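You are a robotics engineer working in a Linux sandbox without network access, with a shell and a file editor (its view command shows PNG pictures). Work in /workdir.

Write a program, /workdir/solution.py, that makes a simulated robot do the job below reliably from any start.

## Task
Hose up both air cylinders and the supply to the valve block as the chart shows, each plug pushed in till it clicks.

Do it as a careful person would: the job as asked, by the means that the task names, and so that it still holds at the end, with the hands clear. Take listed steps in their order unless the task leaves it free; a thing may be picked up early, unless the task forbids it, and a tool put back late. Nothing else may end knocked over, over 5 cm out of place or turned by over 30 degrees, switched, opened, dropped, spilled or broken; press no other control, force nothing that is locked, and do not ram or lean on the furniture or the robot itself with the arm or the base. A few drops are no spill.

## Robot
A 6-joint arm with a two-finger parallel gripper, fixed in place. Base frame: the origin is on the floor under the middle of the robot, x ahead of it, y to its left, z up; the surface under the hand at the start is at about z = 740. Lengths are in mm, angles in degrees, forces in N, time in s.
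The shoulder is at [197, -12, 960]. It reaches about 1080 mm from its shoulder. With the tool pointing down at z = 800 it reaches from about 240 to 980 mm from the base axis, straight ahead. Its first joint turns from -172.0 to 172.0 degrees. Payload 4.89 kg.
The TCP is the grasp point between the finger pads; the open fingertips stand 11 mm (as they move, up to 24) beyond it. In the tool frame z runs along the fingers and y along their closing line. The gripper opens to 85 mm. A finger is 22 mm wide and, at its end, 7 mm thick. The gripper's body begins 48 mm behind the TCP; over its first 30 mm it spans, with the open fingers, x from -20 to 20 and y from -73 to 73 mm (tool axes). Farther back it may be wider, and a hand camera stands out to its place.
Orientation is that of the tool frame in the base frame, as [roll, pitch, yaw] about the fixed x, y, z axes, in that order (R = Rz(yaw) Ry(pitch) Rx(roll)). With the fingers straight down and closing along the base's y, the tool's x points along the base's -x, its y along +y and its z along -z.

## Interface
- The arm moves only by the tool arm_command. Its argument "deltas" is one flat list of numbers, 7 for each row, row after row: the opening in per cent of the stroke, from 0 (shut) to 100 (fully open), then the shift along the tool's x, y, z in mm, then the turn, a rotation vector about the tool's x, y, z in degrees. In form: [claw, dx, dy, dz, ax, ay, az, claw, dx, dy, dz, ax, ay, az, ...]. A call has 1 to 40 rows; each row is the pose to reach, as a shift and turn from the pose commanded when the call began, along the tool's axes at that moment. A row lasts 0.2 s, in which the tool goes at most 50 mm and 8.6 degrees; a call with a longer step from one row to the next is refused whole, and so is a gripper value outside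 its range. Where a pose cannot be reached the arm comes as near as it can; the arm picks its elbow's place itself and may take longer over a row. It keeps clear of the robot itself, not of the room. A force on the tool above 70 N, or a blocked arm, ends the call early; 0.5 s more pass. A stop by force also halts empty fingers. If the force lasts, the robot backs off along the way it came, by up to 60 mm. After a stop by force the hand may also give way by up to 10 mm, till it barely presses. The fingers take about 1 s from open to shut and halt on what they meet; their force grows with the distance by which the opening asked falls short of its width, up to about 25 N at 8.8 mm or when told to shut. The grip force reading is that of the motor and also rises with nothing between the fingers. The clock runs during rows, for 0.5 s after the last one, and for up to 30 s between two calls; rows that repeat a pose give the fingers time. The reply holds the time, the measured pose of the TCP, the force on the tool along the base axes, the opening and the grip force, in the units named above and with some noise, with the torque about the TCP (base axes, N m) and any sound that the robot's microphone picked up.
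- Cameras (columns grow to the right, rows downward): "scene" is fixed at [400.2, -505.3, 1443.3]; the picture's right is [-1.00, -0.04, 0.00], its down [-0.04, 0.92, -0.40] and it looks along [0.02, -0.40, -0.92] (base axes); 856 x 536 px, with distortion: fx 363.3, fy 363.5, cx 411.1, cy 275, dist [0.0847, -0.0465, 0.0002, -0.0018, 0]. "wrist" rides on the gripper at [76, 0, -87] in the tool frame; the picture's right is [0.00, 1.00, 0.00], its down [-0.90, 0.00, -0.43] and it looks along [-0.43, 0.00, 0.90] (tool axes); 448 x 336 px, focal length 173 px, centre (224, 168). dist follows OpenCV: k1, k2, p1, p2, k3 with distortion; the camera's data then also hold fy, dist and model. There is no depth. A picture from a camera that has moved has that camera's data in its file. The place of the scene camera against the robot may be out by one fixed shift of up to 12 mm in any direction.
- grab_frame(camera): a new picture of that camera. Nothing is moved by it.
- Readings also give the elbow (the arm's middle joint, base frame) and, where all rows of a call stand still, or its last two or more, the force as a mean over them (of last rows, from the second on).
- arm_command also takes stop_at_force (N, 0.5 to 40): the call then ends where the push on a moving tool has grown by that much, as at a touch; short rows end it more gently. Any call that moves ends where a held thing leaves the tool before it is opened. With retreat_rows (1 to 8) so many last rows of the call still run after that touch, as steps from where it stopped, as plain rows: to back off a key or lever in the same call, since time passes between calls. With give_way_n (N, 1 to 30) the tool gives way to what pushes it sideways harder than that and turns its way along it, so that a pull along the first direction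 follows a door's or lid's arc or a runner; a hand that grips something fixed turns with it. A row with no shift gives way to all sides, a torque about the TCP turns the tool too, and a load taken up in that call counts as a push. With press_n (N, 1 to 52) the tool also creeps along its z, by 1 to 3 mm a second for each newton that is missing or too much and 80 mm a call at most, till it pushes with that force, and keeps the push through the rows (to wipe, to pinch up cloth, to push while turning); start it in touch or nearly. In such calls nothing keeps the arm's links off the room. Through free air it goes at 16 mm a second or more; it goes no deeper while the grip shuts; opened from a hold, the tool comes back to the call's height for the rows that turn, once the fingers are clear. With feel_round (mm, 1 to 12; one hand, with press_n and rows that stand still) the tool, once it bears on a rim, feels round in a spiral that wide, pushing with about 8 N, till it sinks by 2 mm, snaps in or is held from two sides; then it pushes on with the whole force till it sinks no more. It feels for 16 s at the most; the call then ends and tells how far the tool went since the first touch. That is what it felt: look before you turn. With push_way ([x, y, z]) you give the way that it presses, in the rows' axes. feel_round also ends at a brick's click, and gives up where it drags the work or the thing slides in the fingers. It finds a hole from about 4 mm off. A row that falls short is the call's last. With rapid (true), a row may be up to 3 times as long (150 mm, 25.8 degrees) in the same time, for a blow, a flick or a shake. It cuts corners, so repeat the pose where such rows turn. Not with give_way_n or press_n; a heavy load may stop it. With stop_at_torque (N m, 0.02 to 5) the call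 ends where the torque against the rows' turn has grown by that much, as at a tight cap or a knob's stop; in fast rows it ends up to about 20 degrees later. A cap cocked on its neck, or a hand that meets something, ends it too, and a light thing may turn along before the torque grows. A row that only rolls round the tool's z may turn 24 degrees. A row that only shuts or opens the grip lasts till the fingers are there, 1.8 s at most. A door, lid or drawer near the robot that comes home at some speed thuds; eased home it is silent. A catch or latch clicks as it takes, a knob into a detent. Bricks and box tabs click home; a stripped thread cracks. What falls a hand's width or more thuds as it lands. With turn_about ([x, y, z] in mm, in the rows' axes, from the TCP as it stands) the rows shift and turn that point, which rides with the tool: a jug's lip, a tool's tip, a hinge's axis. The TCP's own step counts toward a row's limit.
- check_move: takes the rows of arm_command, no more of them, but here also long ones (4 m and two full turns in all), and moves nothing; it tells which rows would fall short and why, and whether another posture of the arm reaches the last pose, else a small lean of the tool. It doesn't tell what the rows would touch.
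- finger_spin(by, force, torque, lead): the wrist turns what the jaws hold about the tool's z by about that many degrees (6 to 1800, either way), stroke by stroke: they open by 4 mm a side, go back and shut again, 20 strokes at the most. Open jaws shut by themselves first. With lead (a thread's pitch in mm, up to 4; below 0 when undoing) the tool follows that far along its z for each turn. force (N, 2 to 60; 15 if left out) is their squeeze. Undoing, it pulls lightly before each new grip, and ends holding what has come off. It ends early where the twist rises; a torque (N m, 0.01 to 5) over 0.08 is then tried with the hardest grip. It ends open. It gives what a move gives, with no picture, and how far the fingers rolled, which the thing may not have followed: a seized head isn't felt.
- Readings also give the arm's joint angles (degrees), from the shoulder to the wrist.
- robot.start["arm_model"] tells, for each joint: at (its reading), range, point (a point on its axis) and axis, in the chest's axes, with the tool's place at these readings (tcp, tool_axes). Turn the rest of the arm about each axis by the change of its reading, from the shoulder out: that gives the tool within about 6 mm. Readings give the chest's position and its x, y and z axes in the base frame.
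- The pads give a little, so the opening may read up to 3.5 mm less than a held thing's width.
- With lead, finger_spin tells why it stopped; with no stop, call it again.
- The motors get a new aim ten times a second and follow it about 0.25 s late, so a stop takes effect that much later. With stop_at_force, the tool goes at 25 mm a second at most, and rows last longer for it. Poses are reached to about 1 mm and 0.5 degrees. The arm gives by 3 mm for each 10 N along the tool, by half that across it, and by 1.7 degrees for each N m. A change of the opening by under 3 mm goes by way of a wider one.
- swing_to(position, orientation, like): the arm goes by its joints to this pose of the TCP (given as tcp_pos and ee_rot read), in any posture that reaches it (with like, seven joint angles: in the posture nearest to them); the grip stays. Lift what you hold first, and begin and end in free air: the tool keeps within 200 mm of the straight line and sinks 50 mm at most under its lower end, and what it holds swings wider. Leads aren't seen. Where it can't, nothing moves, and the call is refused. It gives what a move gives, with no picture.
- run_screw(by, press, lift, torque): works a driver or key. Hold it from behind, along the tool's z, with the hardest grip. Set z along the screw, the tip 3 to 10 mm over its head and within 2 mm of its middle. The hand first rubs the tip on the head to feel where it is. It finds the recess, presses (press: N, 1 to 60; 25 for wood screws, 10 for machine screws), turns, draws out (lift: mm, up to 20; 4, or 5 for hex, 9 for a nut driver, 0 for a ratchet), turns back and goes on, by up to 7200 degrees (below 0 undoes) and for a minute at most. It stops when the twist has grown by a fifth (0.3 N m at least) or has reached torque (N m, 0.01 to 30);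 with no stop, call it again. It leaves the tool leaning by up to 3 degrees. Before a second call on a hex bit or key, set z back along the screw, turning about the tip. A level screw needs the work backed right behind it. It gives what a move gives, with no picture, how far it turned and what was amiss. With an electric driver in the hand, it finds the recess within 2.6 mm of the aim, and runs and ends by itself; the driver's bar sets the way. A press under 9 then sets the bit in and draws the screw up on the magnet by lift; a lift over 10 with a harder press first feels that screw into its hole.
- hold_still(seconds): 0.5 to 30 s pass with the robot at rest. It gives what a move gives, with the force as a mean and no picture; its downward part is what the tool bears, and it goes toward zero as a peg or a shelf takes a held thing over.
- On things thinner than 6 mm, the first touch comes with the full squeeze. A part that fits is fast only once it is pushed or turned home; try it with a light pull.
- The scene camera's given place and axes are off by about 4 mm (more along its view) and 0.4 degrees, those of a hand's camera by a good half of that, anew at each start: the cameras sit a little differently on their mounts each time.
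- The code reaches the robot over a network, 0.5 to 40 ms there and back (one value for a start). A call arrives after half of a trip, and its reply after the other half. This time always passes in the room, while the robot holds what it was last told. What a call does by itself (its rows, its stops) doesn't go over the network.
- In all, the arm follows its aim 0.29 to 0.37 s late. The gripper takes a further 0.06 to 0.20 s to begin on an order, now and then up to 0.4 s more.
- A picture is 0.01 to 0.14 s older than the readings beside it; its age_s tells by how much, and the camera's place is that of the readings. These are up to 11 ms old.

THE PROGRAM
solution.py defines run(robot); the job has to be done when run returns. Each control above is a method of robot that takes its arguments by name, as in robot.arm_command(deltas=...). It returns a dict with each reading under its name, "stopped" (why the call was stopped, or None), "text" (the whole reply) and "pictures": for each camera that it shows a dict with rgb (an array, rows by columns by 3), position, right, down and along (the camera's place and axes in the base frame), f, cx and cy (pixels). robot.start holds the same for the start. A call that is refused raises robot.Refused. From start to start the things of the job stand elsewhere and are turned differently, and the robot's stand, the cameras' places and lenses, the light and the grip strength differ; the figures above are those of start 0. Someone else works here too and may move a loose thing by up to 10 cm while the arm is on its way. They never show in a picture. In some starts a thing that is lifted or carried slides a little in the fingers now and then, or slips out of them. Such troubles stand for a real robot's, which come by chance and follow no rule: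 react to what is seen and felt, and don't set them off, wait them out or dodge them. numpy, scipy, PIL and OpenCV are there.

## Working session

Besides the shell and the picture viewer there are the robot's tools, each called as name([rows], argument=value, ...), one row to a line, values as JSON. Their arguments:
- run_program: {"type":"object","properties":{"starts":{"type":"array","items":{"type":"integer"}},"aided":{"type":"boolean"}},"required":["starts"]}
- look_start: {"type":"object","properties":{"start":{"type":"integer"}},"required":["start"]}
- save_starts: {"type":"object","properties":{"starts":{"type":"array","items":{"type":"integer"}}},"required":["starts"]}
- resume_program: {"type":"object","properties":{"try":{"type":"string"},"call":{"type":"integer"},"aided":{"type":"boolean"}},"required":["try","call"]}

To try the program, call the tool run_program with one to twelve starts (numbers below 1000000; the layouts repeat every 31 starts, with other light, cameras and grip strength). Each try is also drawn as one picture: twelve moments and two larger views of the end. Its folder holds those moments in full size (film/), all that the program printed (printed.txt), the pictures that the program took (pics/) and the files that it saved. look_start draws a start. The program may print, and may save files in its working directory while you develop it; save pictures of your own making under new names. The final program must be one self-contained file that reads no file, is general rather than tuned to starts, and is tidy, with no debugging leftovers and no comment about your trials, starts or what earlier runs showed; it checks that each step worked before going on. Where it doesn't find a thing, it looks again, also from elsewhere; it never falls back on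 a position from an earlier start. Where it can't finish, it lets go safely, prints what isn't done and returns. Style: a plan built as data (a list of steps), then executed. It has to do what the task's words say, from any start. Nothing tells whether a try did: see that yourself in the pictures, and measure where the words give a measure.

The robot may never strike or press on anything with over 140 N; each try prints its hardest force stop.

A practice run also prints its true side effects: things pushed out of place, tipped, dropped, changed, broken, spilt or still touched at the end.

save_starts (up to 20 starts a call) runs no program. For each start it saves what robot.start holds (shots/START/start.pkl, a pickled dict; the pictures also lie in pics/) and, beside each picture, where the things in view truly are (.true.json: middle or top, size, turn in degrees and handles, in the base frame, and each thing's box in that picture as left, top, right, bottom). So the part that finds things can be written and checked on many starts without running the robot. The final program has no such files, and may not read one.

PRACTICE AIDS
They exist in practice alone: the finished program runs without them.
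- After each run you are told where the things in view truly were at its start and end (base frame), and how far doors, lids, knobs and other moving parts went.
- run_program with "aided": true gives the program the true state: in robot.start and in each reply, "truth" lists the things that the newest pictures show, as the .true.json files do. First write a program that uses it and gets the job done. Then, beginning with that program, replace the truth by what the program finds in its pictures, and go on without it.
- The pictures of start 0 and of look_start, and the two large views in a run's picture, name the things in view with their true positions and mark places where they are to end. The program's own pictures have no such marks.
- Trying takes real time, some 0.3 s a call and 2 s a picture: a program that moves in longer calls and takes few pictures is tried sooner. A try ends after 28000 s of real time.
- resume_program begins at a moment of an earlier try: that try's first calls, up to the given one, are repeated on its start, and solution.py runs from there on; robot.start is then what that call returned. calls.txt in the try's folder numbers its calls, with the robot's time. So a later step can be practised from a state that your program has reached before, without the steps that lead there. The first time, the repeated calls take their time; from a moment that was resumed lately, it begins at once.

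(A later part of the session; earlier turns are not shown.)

```bash
cd /workdir && cat src/c_hoses.py src/d_arm.py
```

```text
# ------------------------------------------------------------------ plugs and hoses

class Evidence:
    """What several views agree on: for each colour, how surely each cell of space holds it."""
    LOW, HIGH, CELL = np.array([-560.0, -130.0, 3.5]), np.array([620.0, 360.0, 100.0]), np.array([2.0, 2.0, 4.0])

    def __init__(self, views):
        self.views = views
        x, y, z = (np.arange(*span, dtype=np.float32) for span in zip(self.LOW, self.HIGH, self.CELL))
        shape = (len(z), len(x), len(y), len(COLOURS))
        total, weight = np.zeros(shape, np.float32), np.zeros(shape, np.float32)
        for view in views:
            trust = np.dstack([view.trust[colour] for colour in COLOURS])
            belief = trust * np.log(np.dstack([view.tint[colour] for colour in COLOURS]) + 0.2)
            dx, dy, dz = (np.float32(span - at) for span, at in zip((x[:, None], y, z), view.place))
            lens = np.array([[view.focal, 0, view.centre[0]], [0, view.focal, view.centre[1]], [0, 0, 1]]) @ view.axes.T
            flat = [np.float32(row[0] * dx + row[1] * dy) for row in lens]
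            for k, drop in enumerate(dz):
                depth = np.maximum(flat[2] + np.float32(lens[2, 2] * drop), 1)
                column, row = ((flat[i] + np.float32(lens[i, 2] * drop)) / depth for i in (0, 1))
                distance = np.sqrt(dx ** 2 + dy ** 2 + drop ** 2)
                open_view = distance < cv2.remap(view.rail_depth, column, row, cv2.INTER_NEAREST)
                share = (open_view * np.minimum(300 / distance, 1.2) ** 3)[..., None]
                total[k] += share * cv2.remap(belief, column, row, cv2.INTER_LINEAR)
                weight[k] += share * cv2.remap(trust, column, row, cv2.INTER_LINEAR)
        doubt = 0.1
        sure = np.exp((total + doubt * np.log(0.6)) / (weight + doubt)) - 0.2
        self.sure = {colour: sure[..., i].transpose(1, 2, 0) for i, colour in enumerate(COLOURS)}

    def at(self, colour, points):
        cells = (np.asarray(points) - self.LOW) / self.CELL
        cells[..., 2] = np.maximum(cells[..., 2], 0)
        return ndimage.map_coordinates(self.sure[colour], np.moveaxis(cells, -1, 0), order=1)

    def sleeves(self, colour):
        """Rough poses of what looks like a plug's sleeve: a thick piece with a blunt end and a hose behind."""
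        sure = self.sure[colour]
        thick = ndimage.uniform_filter(sure[:, :, 1:7], (6, 6, 1))
        tops = np.argwhere((thick == ndimage.maximum_filter(thick, (3, 3, 1))) & (thick > 0.6))
        if not len(tops):
            return []
        places = self.LOW + (tops + (-0.5, -0.5, 1)) * self.CELL
        yaws, rises, slides = (v.ravel() for v in np.meshgrid(np.arange(0, 360, 10.0), (-20, 0, 20, 40), (-6, -3, 0, 3, 6)))
        back, side = bearing(yaws, rises), bearing(yaws + 90)

        def mean(spots):
            along, across = np.array(spots, float).T[:, :, None, None]
            offsets = (along + slides[:, None]) * back + across * side
            return self.at(colour, places[:, None, None] + offsets).mean(1)

        flanks = [mean([(along, 5 * sign) for along in (-7, -2, 3, 7)]) for sign in (-1, 1)]
        ahead = mean([(-14, -3), (-14, 3), (-15, 0), (-20, 0)])
        behind = mean([(12, 0), (18, 0), (24, 0)])
        neck = np.minimum(*[mean([(22, 7 * sign), (0, 12 * sign)]) for sign in (-1, 1)])
        scores = np.minimum(*flanks) * (1 - ahead) * behind * (1 - neck) - 0.002 * np.abs(rises) - 0.004 * places[:, 2:]
        found = []
        for i in np.argsort(-scores.max(1)):
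            k = scores[i].argmax()
            plug = Plug(colour, places[i] + (slides[k] - 8) * back[k], yaws[k], rises[k], scores[i, k])
            if plug.score > 0.12 and not any(plug.is_like(other, 14.0) for other in found):
                found.append(plug)
        return found[:8]


@dataclass(eq=False)
class Plug:
    """`yaw` and `rise` give the way from the tip back to the hose."""
    colour: str
    middle: np.ndarray
    yaw: float
    rise: float = 0.0
    score: float = 1.0
    port: str = None

    SLEEVE = ((-1.0, PLUG_RADIUS), (18.0, PLUG_RADIUS), (26.0, 4.2))      # (way back, radius)
    NUT = ((-9.0, 8.0), (-1.0, 8.0))

    @classmethod
    def seated(cls, colour, port):
        return cls(colour, PORTS[port] + SEATED * OUT, 90.0, port=port)

    @property
    def back(self):
        return bearing(self.yaw, self.rise)

    @property
    def is_proud(self):
        """Whether a plug in a port stands out further than the latch allows."""
        return self.middle @ OUT > SEATED + 1.8

    def point(self, way_back):
        return self.middle + np.multiply.outer(way_back, self.back)

    def is_like(self, other, within):
        return np.linalg.norm(self.point(8) - other.point(8)) < within and self.back @ other.back > 0.5

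    def outline(self, view, part):
        circle = bearing(self.yaw + 90, np.arange(0, 360, 30)) @ turn(bearing(self.yaw + 90), -self.rise).T
        rings = [self.point(way) + radius * circle for way, radius in part]
        return cv2.convexHull(np.float32(view.project(np.concatenate(rings))))[:, 0].astype(float)

    def outside(self, view, part, pixels):
        """How many pixels each of these lies outside the picture of a part; below 0 inside."""
        corners = self.outline(view, part)
        normals = unit(np.roll(corners, -1, 0) - corners) @ [[0, -1], [1, 0]]
        return (pixels @ normals.T - (corners * normals).sum(1)).max(1)


def fit_plug(plug, views):
    """Fit a plug's pose to the outline of its sleeve in several views. The score tells the match."""
    def posed(state):
        return Plug(plug.colour, state[:3], state[3], state[4])

    def patch(view, guess):
        scale = view.focal / np.linalg.norm(guess.middle - view.place)
        corners = guess.outline(view, Plug.SLEEVE + Plug.NUT)
        low, high = np.int32(corners.min(0) - 4 * scale), np.int32(corners.max(0) + 4 * scale + 2)
        pixels = np.mgrid[low[0]:high[0], low[1]:high[1]].reshape(2, -1).T.astype(float)
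        near = guess.outside(view, ((-8.0, PLUG_RADIUS), (20.0, PLUG_RADIUS)), pixels) < 3 * scale
        near &= guess.outside(view, ((27.0, 6.0), (40.0, 8.0)), pixels) > 0
        in_open = sample(view.rail_depth, pixels) > view.focal / scale - 12
        trust = sample(view.trust[plug.colour], pixels) * near * in_open
        return view, pixels[trust > 0.3], trust[trust > 0.3], sample(view.tint[plug.colour], pixels[trust > 0.3])

    def cover(guess, view, part, pixels, swell):
        return 0.5 - 0.5 * np.tanh((guess.outside(view, part, pixels) - swell) / 1.1)

    def misfits(state):
        guess, parts = posed(state), []
        for view, pixels, trust, tint in patches:
            model = cover(guess, view, Plug.SLEEVE, pixels, state[5])
            if (view.place - guess.point(-1.0)) @ guess.back < 0:
                model *= 1 - cover(guess, view, Plug.NUT, pixels, -state[5])
            parts.append(trust * (state[6] * model - tint))
        return np.concatenate(parts + [[0.2 * (state[2] - PLUG_RADIUS), 0.03 * state[4], state[5]]])

    state = np.r_[plug.middle, plug.yaw, plug.rise, 0.0, 1.0]
    views = sorted((view for view in views if view.sees(plug.point(8.0))),
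                   key=lambda view: np.linalg.norm(view.place - plug.middle))[:5]
    for _ in range(2):
        patches = [found for found in (patch(view, posed(state)) for view in views) if len(found[1]) > 20]
        if len(patches) < 2:
            return Plug(plug.colour, plug.middle, plug.yaw, plug.rise, 0.0)
        fit = least_squares(lambda step: misfits(state + step), np.zeros(7), x_scale=(1, 1, 1, 3, 3, 0.3, 0.1),
                            loss="soft_l1", f_scale=0.25, max_nfev=10, ftol=1e-3,
                            jac=lambda step: slopes(misfits, state + step, (0.1, 0.1, 0.1, 0.3, 0.3, 0.05, 0.02)))
        state = state + fit.x
    fitted = posed(state)
    seen = np.concatenate([trust * (tint - tint.mean()) for _, _, trust, tint in patches])
    fitted.score = float(1 - (fit.fun[:-3] ** 2).sum() / (seen @ seen + 1e-6))
    return fitted


def sleeve_edge(view, plug):
    """How far behind its supposed place a plug lies, by the front edge of its sleeve, and how clear that edge is."""
    ways = np.arange(-18, 30, 0.25)
    side = unit(np.cross(view.place - plug.middle, plug.back))
    crest = plug.point(ways) + (PLUG_RADIUS - 0.2) * np.cross(plug.back, side)
    tint = np.mean([sample(view.tint[plug.colour], view.project(crest + way * side)) for way in (-2, 0, 2)], 0)
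    total = np.r_[0, np.cumsum(tint)]
    at = np.arange(16, len(ways) - 56)
    clarity = (total[at + 16] - 2 * total[at] + total[at - 16]) / 16 * (total[at + 56] - total[at]) / 56
    return ways[at[clarity.argmax()]] - Plug.SLEEVE[0][0], clarity.max()


def plug_in_port(views, colour, port):
    """The plug of this colour that stands in a port, as far out as it is seen to be; or None."""
    plug = Plug.seated(colour, port)
    views = sorted((view for view in views if view.sees(plug.middle)), key=lambda view: np.linalg.norm(view.place - plug.middle))
    pixels = [view.project(plug.point([12.0, 16, 20, 24])) for view in views]
    trust = np.array([sample(view.trust[colour], at) for view, at in zip(views, pixels)])
    tint = np.array([sample(view.tint[colour], at) for view, at in zip(views, pixels)])
    shifts = [shift for shift, clarity in (sleeve_edge(view, plug) for view in views[:4]) if clarity > 0.3 and shift > -5]
    if len(shifts) < 2 or (trust * tint).sum() < 0.6 * trust.sum():
        return None
    plug.middle = plug.point(np.median(shifts))
    return plug


def slopes(function, state, steps):
    here = function(state)
    return np.column_stack([(function(state + shift) - here) / shift.sum() for shift in np.diag(steps)])


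@dataclass(eq=False)
class Hose:
    """`path` leads from the first plug to the second, which is None if it wasn't seen."""
    ends: tuple
    path: np.ndarray
    cost: float

    STEP = 5.0

    def path_from(self, plug):
        return self.path if plug is self.ends[0] else self.path[::-1]

    def other(self, plug):
        return self.ends[plug is self.ends[0]]

    @property
    def overhangs(self):
        return self.path[-1] @ UP < 0

    def with_guessed_end(self):
        """This hose with a second plug where its path ends. From the table's edge on, it is taken to hang down."""
        path = self.path.copy()
        for edge in np.flatnonzero(path[:, 1] > TABLE_EDGE - 5)[:1]:
            path[edge:] = path[edge] * (1, 1, 0) - np.outer(self.STEP * np.arange(1, len(path) - edge + 1), UP)
        back = unit(path[-2] - path[-1])
        guess = Plug(self.ends[0].colour, path[-1] - PLUG_HALF * back, heading(back), score=0.0)
        return Hose((self.ends[0], guess), path, self.cost)


def trace(evidence, start, goals):
    """Follow a hose from a plug for its known length, keeping every likely way open.
    Returns the best way to each of the goals that it can reach, and the best way with no goal."""
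    length = HOSE_LENGTH[start.colour]
    bends = np.array(list(itertools.product((0, -4, 4, -10, 10, -22, 22), (0, -9, 9))), float)
    places, angles, costs = start.point([PLUG_HALF]), np.array([[start.yaw, start.rise]]), np.zeros(1)
    history, hoses = [(places, None)], {}

    def note(goal, index, cost):
        if goal not in hoses or cost < hoses[goal].cost:
            path = []
            for points, parents in history[::-1]:
                path.append(points[index])
                index = None if parents is None else parents[index]
            hoses[goal] = Hose((start, goal), np.array(path[::-1]), cost)

    for gone in np.arange(1, (length + 25) / Hose.STEP) * Hose.STEP:
        parents = np.repeat(np.arange(len(places)), len(bends))
        bend = np.tile(bends, (len(places), 1))
        angles = angles[parents] + bend
        places = places[parents] + Hose.STEP * bearing(*angles.T)
        grounded = places[:, 2] < HOSE_RADIUS
        places[grounded, 2], angles[grounded, 1] = HOSE_RADIUS, 0.0
        costs = (costs[parents] + np.maximum(0.85 - evidence.at(start.colour, places), 0)
                 + 0.0006 * (bend ** 2).sum(1) + 0.001 * places[:, 2])
        order = np.argsort(costs)
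        order = order[costs[order] < costs.min() + 8]
        cells = np.floor(np.c_[places[order] / (3, 3, 6), angles[order] / (12, 20)]) @ 200.0 ** np.arange(5)
        keep = order[np.sort(np.unique(cells, return_index=True)[1])][:500]
        places, angles, costs = places[keep], angles[keep], costs[keep]
        history.append((places, parents[keep]))
        if gone == length:
            note(None, 0, costs[0] + 12.0)
        for goal in goals if gone > length - 30 else ():
            gaps = np.linalg.norm(places - goal.point(PLUG_HALF), axis=1)
            totals = (costs + (gaps / 5) ** 2 + 4 * (1 + bearing(*angles.T) @ goal.back)
                      + ((gone - length) / 8) ** 2)
            note(goal, totals.argmin(), totals.min())
    return list(hoses.values())


def find_hoses(evidence, colour, seated):
    """The likeliest layout of all hoses of a colour, given the plugs already seated for each of them.
    Also returns the free plugs, and by how much the next best pairing of the plugs is worse."""
    plugs = []
    for plug in sorted((fit_plug(rough, evidence.views) for rough in evidence.sleeves(colour)), key=lambda p: -p.score):
        taken = plugs + [end for ends in seated for end in ends]
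        if plug.score > 0.45 and not any(plug.is_like(other, 14.0) for other in taken):
            plugs.append(plug)
    loose = [hose for plug in plugs for hose in trace(evidence, plug, [p for p in plugs if p is not plug])] \
        if not all(seated) else []
    choices = []
    for ends in seated:
        if len(ends) == 2:
            choices.append(trace(evidence, ends[0], ends[1:]))
        else:
            choices.append(trace(evidence, ends[0], plugs) if ends else loose + [None])

    layouts = []
    for layout in itertools.product(*choices):
        hoses = [hose for hose in layout if hose]
        ends = [end for hose in hoses for end in hose.ends if end]
        if len(set(ends)) == len(ends):
            shared = sum((cKDTree(a.path).query(b.path)[0] < 3.5).sum() for a, b in itertools.combinations(hoses, 2))
            cost = (sum(hose.cost for hose in hoses) + 60.0 * layout.count(None) + 0.4 * shared
                    + sum(10 * (1 - end.score) for end in ends))
            layouts.append((cost, {frozenset(hose.ends) for hose in hoses}, layout))
    layouts.sort(key=lambda layout: layout[0])
    cost, pairs, layout = layouts[0]
    margin = next((other[0] - cost for other in layouts if other[1] != pairs), FAR)
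    return layout, plugs, margin


# ------------------------------------------------------------------ the arm

@dataclass
class Pose:
    """The TCP's place, with the fingers down and the camera's side toward `yaw` (not wrapped), then
    rolled about the tool's x and pitched about its y. A positive pitch lowers the camera."""
    place: np.ndarray
    yaw: float
    pitch: float = 0.0
    roll: float = 0.0

    @property
    def axes(self):
        return Rotation.from_euler("ZXY", (self.yaw, self.roll, self.pitch), degrees=True).as_matrix() * (1, -1, -1)

    @property
    def angles(self):
        return np.array([self.yaw, self.pitch, self.roll])

    def local(self, points):
        return (np.asarray(points) - self.place) @ self.axes

    def shifted(self, by):
        return Pose(self.place + by, *self.angles)

    def drawn_back(self, by):
        return self.shifted(-by * self.axes[:, 2])

    def toward(self, other, share):
        return Pose(self.place + share * (other.place - self.place),
                    *(self.angles + share * (other.angles - self.angles)))


class Arm:
    """Moves the tool through poses given in `frame` and keeps the newest readings."""
    WRIST, FOREARM_END, SIDESTEP, STRETCH = 242.0, 99.7, 133.3, 800.0

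    def __init__(self, robot):
        self.robot = robot
        self.reading = robot.start
        self.frame = BASE
        self.claw = 100.0

    @property
    def hub(self):
        start = self.robot.start
        return self.frame.local(np.add(start["arm_model"]["point"][0], start["chest position"]))

    @property
    def pose(self):
        turned = Rotation.from_euler("xyz", self.reading["ee_rot"], degrees=True)
        yaw, roll, pitch = (turned * Rotation.from_euler("x", 180, degrees=True)).as_euler("ZXY", degrees=True)
        joints = self.reading["joint angles"]
        rough = 180.0 + joints[0] - joints[-1]
        return Pose(self.frame.local(self.reading["tcp_pos"]), rough + wrap(yaw - rough) - self.frame.yaw, pitch, roll)

    @property
    def gap(self):
        return self.reading["finger_gap"]

    @property
    def force(self):
        return np.array(self.reading.get("mean force", self.reading["force"]), float) @ self.frame.axes

    @property
    def clicked(self):
        heard = [line for line in self.reading["text"].splitlines() if line.startswith("heard")]
        return any("snap" in line or "click" in line for line in heard)

    def swing(self, wrist):
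        """The first joint's angle for a wrist at this offset from the hub, and how many degrees further
        it may turn before the elbow meets the robot's own mast."""
        x, y, z = np.moveaxis(wrist, -1, 0)
        radius = np.maximum(np.hypot(x, y), self.SIDESTEP)
        swing = np.degrees(np.arctan2(y, x) - np.arcsin(self.SIDESTEP / radius))
        return swing, swing + self.frame.yaw + 77 + 0.045 * radius - np.interp(z, (100, 430, 700), (0, 5, 19))

    def overreach(self, places):
        """Roughly how far each place on the table lies outside of what the upright tool reaches with ease."""
        wrists = places + self.WRIST * UP - self.hub
        return np.maximum(0, np.linalg.norm(wrists[..., :2], axis=-1) - 870) + 8 * np.maximum(0, 4 - self.swing(wrists)[1])

    def reaches(self, pose):
        """Whether the arm gets to a pose with its elbow bent and its joints inside their ranges."""
        axes = pose.axes
        wrist = pose.place - self.WRIST * axes[:, 2] - self.hub
        swing, spare = self.swing(wrist)
        if spare < 0 or np.hypot(*wrist[:2]) < 280:
            return False
        across = bearing(swing + 90)
        link = unit(np.cross(across, axes[:, 2]))
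        forearm_end = wrist + self.FOREARM_END * link - self.SIDESTEP * across
        spin = np.degrees(np.arctan2(link @ axes[:, 1], link @ axes[:, 0]))
        rough = 180.0 + swing - pose.yaw
        return np.linalg.norm(forearm_end) < self.STRETCH and abs(rough + wrap(-spin - rough)) < 168

    def within_reach(self, pose):
        """This pose, moved away from the mast, or leaned outward and drawn in, as far as the arm needs."""
        spare = self.swing(pose.place - self.WRIST * pose.axes[:, 2] - self.hub)[1]
        outward = unit((pose.place - self.hub) * (1, 1, 0))
        if spare < 0:
            outward = bearing(heading(outward) - 130)
        pitch, roll = -outward @ bearing(pose.yaw), outward @ bearing(pose.yaw + 90)
        for k in range(120):
            lean = min(2 * k, 30) * (spare >= 0)
            leaned = Pose(pose.place - outward * 3 * k, pose.yaw, pose.pitch + lean * pitch, pose.roll + lean * roll)
            if self.reaches(leaned):
                return leaned
        return pose

    def send(self, rows, **options):
        self.reading = self.robot.arm_command(deltas=[float(v) for row in rows for v in row], **options)
        return not self.reading["stopped"]

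    def move(self, *goals, speed=220.0, spin=40.0, rest=0, gently=False, **options):
        """Go through the poses at this many mm and degrees a second, passing over any that the arm falls short of.
        `gently` eases each start and stop, so that a hanging hose doesn't swing. False if stopped on the way."""
        steps, left = [self.pose], [goals[1:]]
        for k, goal in enumerate(goals):
            last, turns = steps[-1], goal.angles - steps[-1].angles
            time = max(np.linalg.norm(goal.place - last.place) / speed,
                       min(np.abs(turns).sum(), 1.3 * np.linalg.norm(turns)) / spin)
            count = max(1, int(np.ceil(time / 0.2)))
            steps += [last.toward(goal, i / count) for i in range(1, count + 1)]
            left += [goals[k + 1:]] * count
        count, batch_size = len(steps) - 1, 40
        marks = np.r_[np.arange(1, count + 1), np.full(rest, count)]
        if gently:
            calls = int(np.ceil(count / 25))
            batch_size = max(14, int(np.ceil(1.6 * count / calls)))
            eased = 0.5 - 0.5 * np.cos(np.pi * np.arange(1, batch_size + 1) / batch_size)
            marks = (np.arange(calls)[:, None] + eased).ravel() * count / calls
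        poses = [steps[int(mark)].toward(steps[min(int(mark) + 1, count)], mark % 1) for mark in marks]
        start = steps[0]
        for first in range(0, len(poses), batch_size):
            batch = poses[first:first + batch_size]
            turns = Rotation.from_matrix([start.axes.T @ step.axes for step in batch]).as_rotvec(degrees=True)
            if not self.send([[self.claw, *start.local(step.place), *by] for step, by in zip(batch, turns)], **options):
                return False
            if "out of reach" in self.reading["text"]:
                later = left[np.linalg.norm([step.place - self.pose.place for step in steps], axis=1).argmin()]
                return not later or self.move(*later, speed=speed, spin=spin, rest=rest, gently=gently, **options)
            start = batch[-1]
        return True

    def settle(self, goal, within=0.8, tries=4):
        """Take out what is left of the error after a move through free air."""
        for _ in range(tries):
            now = self.pose
            if np.linalg.norm(now.place - goal.place) < within and np.abs(now.angles - goal.angles).max() < 0.7:
                return
            self.move(now.toward(goal, 0.8), speed=30.0)

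    def nudge(self, by, speed=25.0, rest=0, **options):
        """Shift the commanded pose, whatever the tool bears. False if stopped."""
        shift = np.asarray(by, float) @ self.pose.axes
        count = int(np.clip(np.ceil(np.linalg.norm(shift) / speed / 0.2), 1, 40 - rest))
        shares = [k / count for k in range(1, count + 1)] + [1.0] * rest
        return self.send([[self.claw, *(share * shift), 0, 0, 0] for share in shares], **options)

    def aim_fingers(self, gap):
        """Set the opening for the moves that follow."""
        self.claw = float(np.clip(gap / 85.0 * 100.0, 0.0, 100.0))

    def open_to(self, gap):
        self.aim_fingers(gap)
        self.nudge(np.zeros(3))
```

```bash
cd /workdir && cat src/e_grip.py src/f_plan.py
```

```text
# ------------------------------------------------------------------ where to take hold

FINGERTIP = 24.0        # beyond the TCP, at the small openings used here
SLEEVE_GRIP = 12.0      # how far behind a plug's middle the pads' middle goes
RUNNING_GAP = 30.0      # lets a bent hose slide between the fingers
CARRY_HEIGHT = 110.0    # of the TCP, over the seated plugs
LOW_HEIGHT = 90.0       # the same, just clearing them
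RAIL_SKIN = np.concatenate([
    np.stack(np.meshgrid(*(np.linspace(a, b, int((b - a) / 7) + 2) for a, b in zip(low, high))), -1).reshape(-1, 3)
    for low, high in [*FIXTURES, *((port - (9, 7, 10), port + (9, 0, 10)) for port in PORTS.values())]])


def room_for_hand(pose, gap, points):
    """The least distance from the gripper and its camera to any of the points."""
    x, y, z = pose.local(points).T
    up, half = FINGERTIP - z, gap / 2
    width = np.interp(up, (20, 21, 38, 45, 60, 80, 105), (half + 7.5, half + 12, half + 12, half + 30, half + 38, 66, 66))
    depth = np.interp(up, (38, 45, 100, 105), (11, 20, 20, 45))
    gripper = np.max([np.abs(x) - depth, np.abs(y) - width, -up], 0)
    camera = np.max([np.abs(x - 66) - 30, np.abs(y) - 45, z + 70], 0)
    return np.minimum(gripper, camera).min(initial=FAR)


def room_for_fingers(pose, gap, things):
    """The least distance from the fingers, and the space between them, to balls given as (x, y, z, radius)."""
    x, y, z = pose.local(things[:, :3]).T
    return (np.max([np.abs(x) - 11, np.abs(y) - gap / 2 - 7.5, z - FINGERTIP], 0) - things[:, 3]).min(initial=FAR)


@dataclass
class Grip:
    """With a `shove`, the fingers first come down that far to the side of `pose`, stay above the
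    neighbouring hose there and push the plug away from it."""
    pose: Pose
    gap: float
    cost: float
    shove: np.ndarray

    @property
    def entry(self):
        return self.pose.shifted(-self.shove).drawn_back(9.5 * self.shove.any())


def grips_at(arm, point, yaws, radius, things, pitches, rolls):
    """The ways to pinch a lying cylinder at this point of its axis, the best first."""
    things = things[np.linalg.norm(things[:, :2] - point[:2], axis=1) < 110]
    rigid = np.concatenate([RAIL_SKIN[np.linalg.norm(RAIL_SKIN - point, axis=1) < 190],
                            things[(things[:, 3] > HOSE_RADIUS) & (things[:, 2] > 40), :3] + PLUG_RADIUS * UP])
    grips = []
    for yaw, pitch, roll in itertools.product(yaws, pitches, rolls):
        axes = Pose(point, yaw, pitch, roll).axes
        sag = 11 * abs(axes[2, 0]) + (radius + 7.5) * abs(axes[2, 1])
        depths = {min(19.0 - 1.5 * radius, (point[2] - floor - sag) / -axes[2, 2]) for floor in (0.7, 2 * HOSE_RADIUS + 1)}
        shoves = (0, -8, 8, -14, 14, -21, 21) if radius == PLUG_RADIUS and not roll else (0,)
        for depth in depths:
            pose = Pose(point - (FINGERTIP - depth) * axes[:, 2], yaw, pitch, roll)
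            if (depth + 9 * abs(axes[2, 0]) < 0.16 * radius + 0.7
                    or not arm.reaches(pose) or not arm.reaches(pose.drawn_back(70))):
                continue
            for play, shove in itertools.product((12.0, 6.0, 4.0, 2.5), shoves):
                grip = Grip(pose.shifted(shove * axes[:, 1]), 2 * (radius + play), 0.0, shove * axes[:, 1])
                fingers, entry = (room_for_fingers(at, grip.gap, things) for at in (grip.pose, grip.entry))
                if min(fingers, entry) > 0:
                    hand = min(room_for_hand(at, grip.gap, rigid) for at in (grip.pose, grip.entry))
                    grip.cost = (2 * abs(pitch) + 6 * abs(roll) + 3 * max(0, 6 - play) + 1.5 * abs(shove) + 8 * max(0, 4 - depth)
                                 + 3 * max(0, 7 - hand) + 8 * max(0, 4 + 0.2 * abs(shove) - fingers, 3 - entry))
                    if hand > 2.0:
                        grips.append(grip)
    return sorted(grips, key=lambda grip: grip.cost)


@dataclass
class Hold:
    """A plug in the fingers: its middle in the tool's frame, and the pitch that levels it."""
    colour: str
    middle: np.ndarray
    pitch: float

    @classmethod
    def of(cls, plug, pose):
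        back = plug.back @ pose.axes
        return cls(plug.colour, pose.local(plug.middle) * (1, 0, 1), -np.degrees(np.arctan2(back[2], back[0])))

    @property
    def back(self):
        return bearing(0.0, -self.pitch)

    def slid(self, way_back):
        return Hold(self.colour, self.middle + way_back * self.back, self.pitch)

    def tipped(self, degrees):
        """This hold after the hose's weight has turned the plug's tip up between the pads."""
        return Hold(self.colour, self.slid(SLEEVE_GRIP).middle, self.pitch - degrees).slid(-SLEEVE_GRIP)

    def pose_for(self, middle, yaw, roll=0.0):
        axes = Pose(middle, yaw, self.pitch, roll).axes
        return Pose(middle - axes @ self.middle, yaw, self.pitch, roll)

    def plug_at(self, pose):
        back = pose.axes @ self.back
        return Plug(self.colour, pose.place + pose.axes @ self.middle, heading(back), np.degrees(np.arcsin(back[2])))


def seated_pose(arm, hold, port):
    """The pose that seats the held plug in a port, rolled about the plug no more than the reach asks; or None."""
    for roll in (0, -10, -20, -28, -35, -42, -48):
        pose = hold.pose_for(PORTS[port] + SEATED * OUT, 90.0, roll)
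        if arm.reaches(pose.shifted(-10 * OUT)) and arm.reaches(pose.shifted(60 * OUT + 40 * UP)):
            return pose if room_for_hand(pose, 26.0, RAIL_SKIN) > 2.0 else None
    return None


def tool_yaw(yaw):
    """The turn of this heading that lies nearest to the ports' own."""
    return 90.0 + wrap(yaw - 90.0)


def grip_for_port(arm, plug, port, things):
    """The best grip on a plug with which the arm can also seat it in the port, or None."""
    if plug.score and abs(plug.rise) < 25:
        for grip in grips_at(arm, plug.point(SLEEVE_GRIP), [tool_yaw(plug.yaw)], PLUG_RADIUS, things,
                             (0, 10, 20, 28), (0, -6, 6, -12, 12)):
            if seated_pose(arm, Hold.of(plug, grip.pose.shifted(-grip.shove)), port):
                return grip
    return None


def balls(paths=(), plugs=()):
    """Hoses and plugs as rows of (x, y, z, radius)."""
    return np.concatenate([np.zeros((0, 4))] + [np.c_[path, np.full(len(path), HOSE_RADIUS)] for path in paths] + [
        np.c_[plug.point([-21.0, -14, -3, 4, 11, 18]), (4, 4, 8, 7.5, 7.5, 7)] for plug in plugs])


# ------------------------------------------------------------------ what to do next

@dataclass
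class Scene:
    """What a look over the table showed. `fitted` holds each link's plugs that stand in its ports, and
    `unlatched` those of them that stand proud or aren't known to have latched.
    `margins` tells for each colour how sure it is which plugs belong together."""
    hoses: list = field(default_factory=list)
    plugs: list = field(default_factory=list)
    fitted: dict = field(default_factory=dict)
    unlatched: list = field(default_factory=list)
    margins: dict = field(default_factory=dict)

    @classmethod
    def seen_in(cls, views, latched):
        scene, evidence = cls(), Evidence(views)
        for link in CHART:
            scene.fitted[link] = list(filter(None, (plug_in_port(views, link.colour, port) for port in link.ports)))
            scene.plugs += scene.fitted[link]
        scene.unlatched = [plug for plug in scene.plugs if plug.is_proud or plug.port not in latched]
        for colour in COLOURS:
            fitted = [ends for link, ends in scene.fitted.items() if link.colour == colour]
            hoses, plugs, scene.margins[colour] = find_hoses(evidence, colour, fitted)
            scene.hoses += [hose if hose.ends[1] else hose.with_guessed_end() for hose in hoses if hose]
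            scene.plugs += plugs
        return scene

    def seated_ends(self, link):
        return sum(plug not in self.unlatched for plug in self.fitted[link])

    def is_done(self, link):
        return self.seated_ends(link) == 2

    @property
    def bows(self):
        return [hose for hose in self.hoses if all(end.port for end in hose.ends)]

    def apart_from(self, hose):
        return balls([other.path for other in self.hoses if other is not hose],
                     [plug for plug in self.plugs if plug not in hose.ends])

    def around(self, hose, plug, way_back=0.0):
        """Everything but a plug and the stretch of its hose that lies this far behind it."""
        path = hose.path_from(plug)
        path = path[np.abs(PLUG_HALF + Hose.STEP * np.arange(len(path)) - way_back) > 45]
        return np.concatenate([self.apart_from(hose), balls([path], [hose.other(plug)])])

    def inside_bows(self, points):
        """How deep each point lies inside the bows of the finished hoses, seen from above; below 0 outside."""
        outlines = [np.float32(np.r_[bow.path[:1] * (1, -1, 1), bow.path, bow.path[-1:] * (1, -1, 1)][:, :2]) for bow in self.bows]
        return np.array([max((cv2.pointPolygonTest(outline, (float(x), float(y)), True) for outline in outlines), default=-FAR)
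                         for x, y, _ in points])

    def is_threaded(self, hose, plug):
        """Whether the plug lies inside a bow that its hose passes under, so that lifting it would hook the bow."""
        for bow in self.bows:
            if Scene([bow]).inside_bows(plug.point([SLEEVE_GRIP]))[0] > 0:
                gaps, nearest = cKDTree(bow.path[:, :2]).query(hose.path[:, :2])
                if (bow.path[nearest, 2] > hose.path[:, 2] - 3)[gaps < 5].any():
                    return True
        return False

    def spot_costs(self, arm, hose, middles, yaws):
        """How ill each of these places would suit for taking up a plug of this hose."""
        others = np.concatenate([self.apart_from(hose)[:, :2], [[FAR, FAR]]])
        body = middles[:, None] + bearing(yaws)[:, None] * np.array([-15.0, 5, 25])[:, None]
        room = cKDTree(others).query(body[..., :2])[0].min(1)
        return (3 * np.maximum(0, 36 - room) + 5 * np.maximum(0, self.inside_bows(middles) + 30)
                + 4 * np.maximum(0, np.abs(middles[:, 1] - 170) - 85)
                + 3 * np.maximum(0, np.abs(middles[:, 0] - 30) - 440) + 1.5 * arm.overreach(middles)
                + 3 * np.maximum(0, np.abs(wrap(yaws - 90)) - 120))


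@dataclass
class Lay:
    """How a hanging hose is laid down before its first plug goes to `port`: straight along the rail
    and `lane` in front of it, with its tail toward the link's other port."""
    link: Link
    port: str
    lane: float

    @property
    def side(self):
        return np.sign((PORTS[self.link.other(self.port)] - PORTS[self.port]) @ ALONG)

    @property
    def length(self):
        return HOSE_LENGTH[self.link.colour]

    @property
    def hanging_height(self):
        return self.length + 95

    @property
    def tails(self):
        """Where the free plug may come to lie once the first is in. A short hose springs outward till it meets another."""
        outermost = max(self.lane + 15, 215 if self.length < 300 else 0)
        return np.array([self.spot(self.length - 60, PLUG_RADIUS) + way * OUT for way in np.arange(10, outermost - self.lane + 5, 10)])

    def spot(self, way, height):
        return np.array([PORTS[self.port] @ ALONG + self.side * way, self.lane, height])

    def poses(self, pitch):
        """From hanging over the tail's place, down along an arc that keeps the hose stretched."""
        arc = [self.spot(self.length - 95 - (self.length - 45) * sine, LOW_HEIGHT + (self.length + 10 - LOW_HEIGHT) * cosine)
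               for cosine, sine, _ in bearing(np.arange(0, 91, 15))]
        return [Pose(place, 90 - 90 * self.side, pitch) for place in [self.spot(self.length - 95, self.hanging_height), *arc]]

    def cost(self, arm, scene, hose):
        hanging = self.poses(0.0)[0]
        last_stretch = [self.spot(self.length - way, 0.0) for way in range(60, 170, 10)]
        return (scene.spot_costs(arm, hose, self.tails, np.full(len(self.tails), 90 + 90 * self.side)).max()
                + 2 * np.linalg.norm(arm.within_reach(hanging).place - hanging.place)
                + 4 * (scene.inside_bows(last_stretch) > -10).sum() + 0.25 * abs(self.lane - 145))


@dataclass
class Pick:
    """A plug and the port it is meant for. `grip` is None if it lies awkwardly; only a first end has a `lay`."""
    hose: Hose
    plug: Plug
    port: str
    grip: Grip
    lay: Lay = None


def failures_at(point, failed):
    return sum(np.linalg.norm((point - place)[:2]) < 25 for place in failed)


def usable_grip(arm, scene, hose, plug, port):
    return None if scene.is_threaded(hose, plug) else grip_for_port(arm, plug, port, scene.around(hose, plug))


def next_link(arm, scene, colour):
    """A half-fitted link, else the one whose tail can't well be laid outward and needs the room in the middle."""
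    links = [link for link in CHART if link.colour == colour and not scene.is_done(link)]
    return max(links, key=lambda link: (len(scene.fitted[link]), arm.overreach(Lay(link, link.ports[0], 145).tails[0])), default=None)


def pick_first_end(arm, scene, link, failed):
    """The best plug to begin a link with, minding that the link's bow will cover what lies in front of its ports."""
    low, high = sorted(PORTS[port] @ ALONG for port in link.ports)
    options, later = [], {}
    for hose in scene.hoses:
        if hose.ends[0].colour != link.colour or hose.ends[0].port:
            continue
        for port in link.ports:
            lays = [Lay(link, port, lane) for lane in range(110, 231, 10)]
            lay_cost, lay = min(((lay.cost(arm, scene, hose), lay) for lay in lays), key=lambda pair: pair[0])
            for plug in hose.ends:
                grip = usable_grip(arm, scene, hose, plug, port)
                cost = (2 * grip.cost if grip else 700 - 200 * plug.score) + 150 * failures_at(plug.middle, failed)
                covered = low - 40 < plug.middle[0] < high + 40 and plug.middle[1] < 0.35 * lay.length + 80
                later[hose] = min(later.get(hose, FAR), 500 if covered else cost)
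                options.append((cost + lay_cost + 15 * (abs(wrap(plug.yaw - 90 + 90 * lay.side)) > 90),
                                Pick(hose, plug, port, grip, lay)))
    return min(options, key=lambda option: option[0] - 0.8 * later[option[1].hose], default=(0, None))[1]


def pick_second_end(arm, scene, link, failed):
    """The free plug of a half-fitted link. If it isn't surely the right one, it gets no grip."""
    anchor, = scene.fitted[link]
    hose = next(hose for hose in scene.hoses if hose.ends[0] is anchor)
    plug, port = hose.ends[1], link.other(anchor.port)
    sure = plug.score and scene.margins[link.colour] > 3
    if not sure and not failed:
        return None
    return Pick(hose, plug, port, usable_grip(arm, scene, hose, plug, port) if sure else None)


def resting_curves(anchor, other_port):
    """The curves in which a hose stays lying when it leaves a port toward the other's side, each up to
    the middle of its free plug. Tighter ones would spring open."""
    way = np.arange(0, HOSE_LENGTH[anchor.colour] + PLUG_HALF + 1, Hose.STEP)
    side = np.sign((PORTS[other_port] - anchor.middle) @ ALONG)
    start = anchor.point(PLUG_HALF) * (1, 1, 0) + PLUG_RADIUS * UP
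    curves = []
    for radius, bend in itertools.product((130, 150, 170, 190, 215), (50, 60, 70, 80, 90, 100, 110)):
        steps = Hose.STEP * bearing(90 - side * np.minimum(np.degrees(way / radius), bend))
        curves.append(start + np.cumsum(steps, 0) - steps)
    return np.array([curve for curve in curves if curve[:, 1].max() < TABLE_EDGE - 25])


@dataclass
class Shift:
    """Pinch something of this width at `point`, and take it to `goal`. From there the hand may go on
    through the poses of `run` with the hose sliding between its fingers, and pinch it anew for the last one."""
    grip: Grip
    width: float
    point: np.ndarray
    goal: Pose
    run: list


def free_moves(arm, scene, pick, point, yaw, on_plug):
    """Where a point of a loose hose might be dragged, as (cost, place, turn, run)."""
    hose, plug = pick.hose, pick.plug
    ways, lengths, turns = (v.ravel() for v in np.meshgrid(
        np.arange(0, 360, 20.0), (35, 60, 90, 130, 180), (0, -20, 20, -45, 45)))
    shifts = bearing(ways) * lengths[:, None]
    near_ends, far_ends = (point + shifts + np.hypot(*offset[:2]) * bearing(heading(offset) + turns)
                           for offset in (plug.middle - point, hose.other(plug).middle - point))
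    costs = (scene.spot_costs(arm, hose, near_ends, plug.yaw + turns) + 0.15 * lengths + 0.3 * np.abs(turns)
             + (0.0 if on_plug else 0.6) * np.maximum(0, -shifts @ bearing(yaw))
             + 2 * np.maximum(0, far_ends[:, 1] - (TABLE_EDGE - 45)))
    return [(cost, point + shift, by, []) for cost, shift, by in zip(costs, shifts, turns)]


def tethered_moves(arm, scene, pick, way_back, yaw):
    """The same for a half-fitted hose. If it hangs over the table's edge, a drag alone won't bring its
    end up, so the fingers run on along the curve, turned halfway to the line in which the hose is drawn."""
    hose, moves = pick.hose, []
    others = cKDTree(np.concatenate([scene.apart_from(hose)[:, :2], [[FAR, FAR]]]))
    for curve in resting_curves(hose.ends[0], pick.port):
        at = max(2, len(curve) - 1 - int(way_back / Hose.STEP))
        backs = unit(curve[:-2] - curve[2:])[at - 2:]
        stops = [(place, back + unit(curve[6] - place)) for place, back in zip(curve[at:], backs)][:-6:4]
        reeled = hose.overhangs and len(stops) > 1
        stops = stops + [(curve[-12], backs[-1])] if reeled else [(curve[at], backs[0])]
        first, *run = ((place, wrap(heading(back) - yaw)) for place, back in stops)
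        end, back = (curve[-1], backs[-1]) if reeled else (curve[at] - way_back * backs[0], backs[0])
        room = min((others.query(place[:2])[0] for place, _ in run), default=FAR)
        moves.append((scene.spot_costs(arm, hose, end[None], np.array([heading(back)]))[0] + 6 * max(0, 28 - room), *first, run))
    return moves


def plan_shift(arm, scene, pick, failed):
    """How to get an awkward plug into the open, by itself or by its hose; or None."""
    hose, plug = pick.hose, pick.plug
    line = np.concatenate([plug.point([0.0, 5, 10, 15, 20]), hose.path_from(plug)])
    threaded = scene.is_threaded(hose, plug)
    best_cost, best = FAR, None
    for index in (2, *range(8, len(line) - 14, 3)):
        way_back, on_plug = index * Hose.STEP, index == 2
        if best_cost < 0.4 * way_back:
            break
        point = plug.point(SLEEVE_GRIP) if on_plug else line[index]
        if (on_plug and not plug.score or line[index - 2:index + 12, 1].max() > TABLE_EDGE - 10 and not on_plug
                or threaded and scene.inside_bows([point])[0] > -10):
            continue
        yaw = heading(line[index + 2] - line[index - 2])
        radius, rolls = (PLUG_RADIUS, (0, -10, 10, -15, 15, -20, 20)) if on_plug else (HOSE_RADIUS, (0, -5, 5, -10, 10))
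        grips = grips_at(arm, point, (tool_yaw(yaw), tool_yaw(yaw + 180)), radius, scene.around(hose, plug, way_back),
                         (0, 10, -10, 20, -20, 28), rolls)
        if not grips:
            continue
        pose = grips[0].pose
        moves = (tethered_moves(arm, scene, pick, way_back, yaw) if hose.ends[0].port
                 else free_moves(arm, scene, pick, point, yaw, on_plug))
        for cost, place, by, run in sorted(moves, key=lambda move: move[0])[:120]:
            cost += (grips[0].cost + 0.4 * way_back + 60 * failures_at(point, failed) + 50 * failures_at(place, failed)
                     + (0 if run else 4 * max(0, 30 - np.linalg.norm((place - point)[:2]))))
            goal = Pose(np.r_[(place + pose.place - point)[:2], min(pose.place[2], 34.0)], *(pose.angles + (by, 0, 0)))
            poses = [Pose(np.r_[spot[:2], FINGERTIP + 1.7], pose.yaw + angle) for spot, angle in [(place, by), *run]] if run else [goal]
            if (cost < best_cost and all(map(arm.reaches, poses)) and room_for_hand(poses[0], RUNNING_GAP, RAIL_SKIN) > 5
                    and scene.inside_bows([place])[0] < -15):
                best_cost, best = cost, Shift(grips[0], 2 * radius, point, poses[0], poses[1:])
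    return best
```

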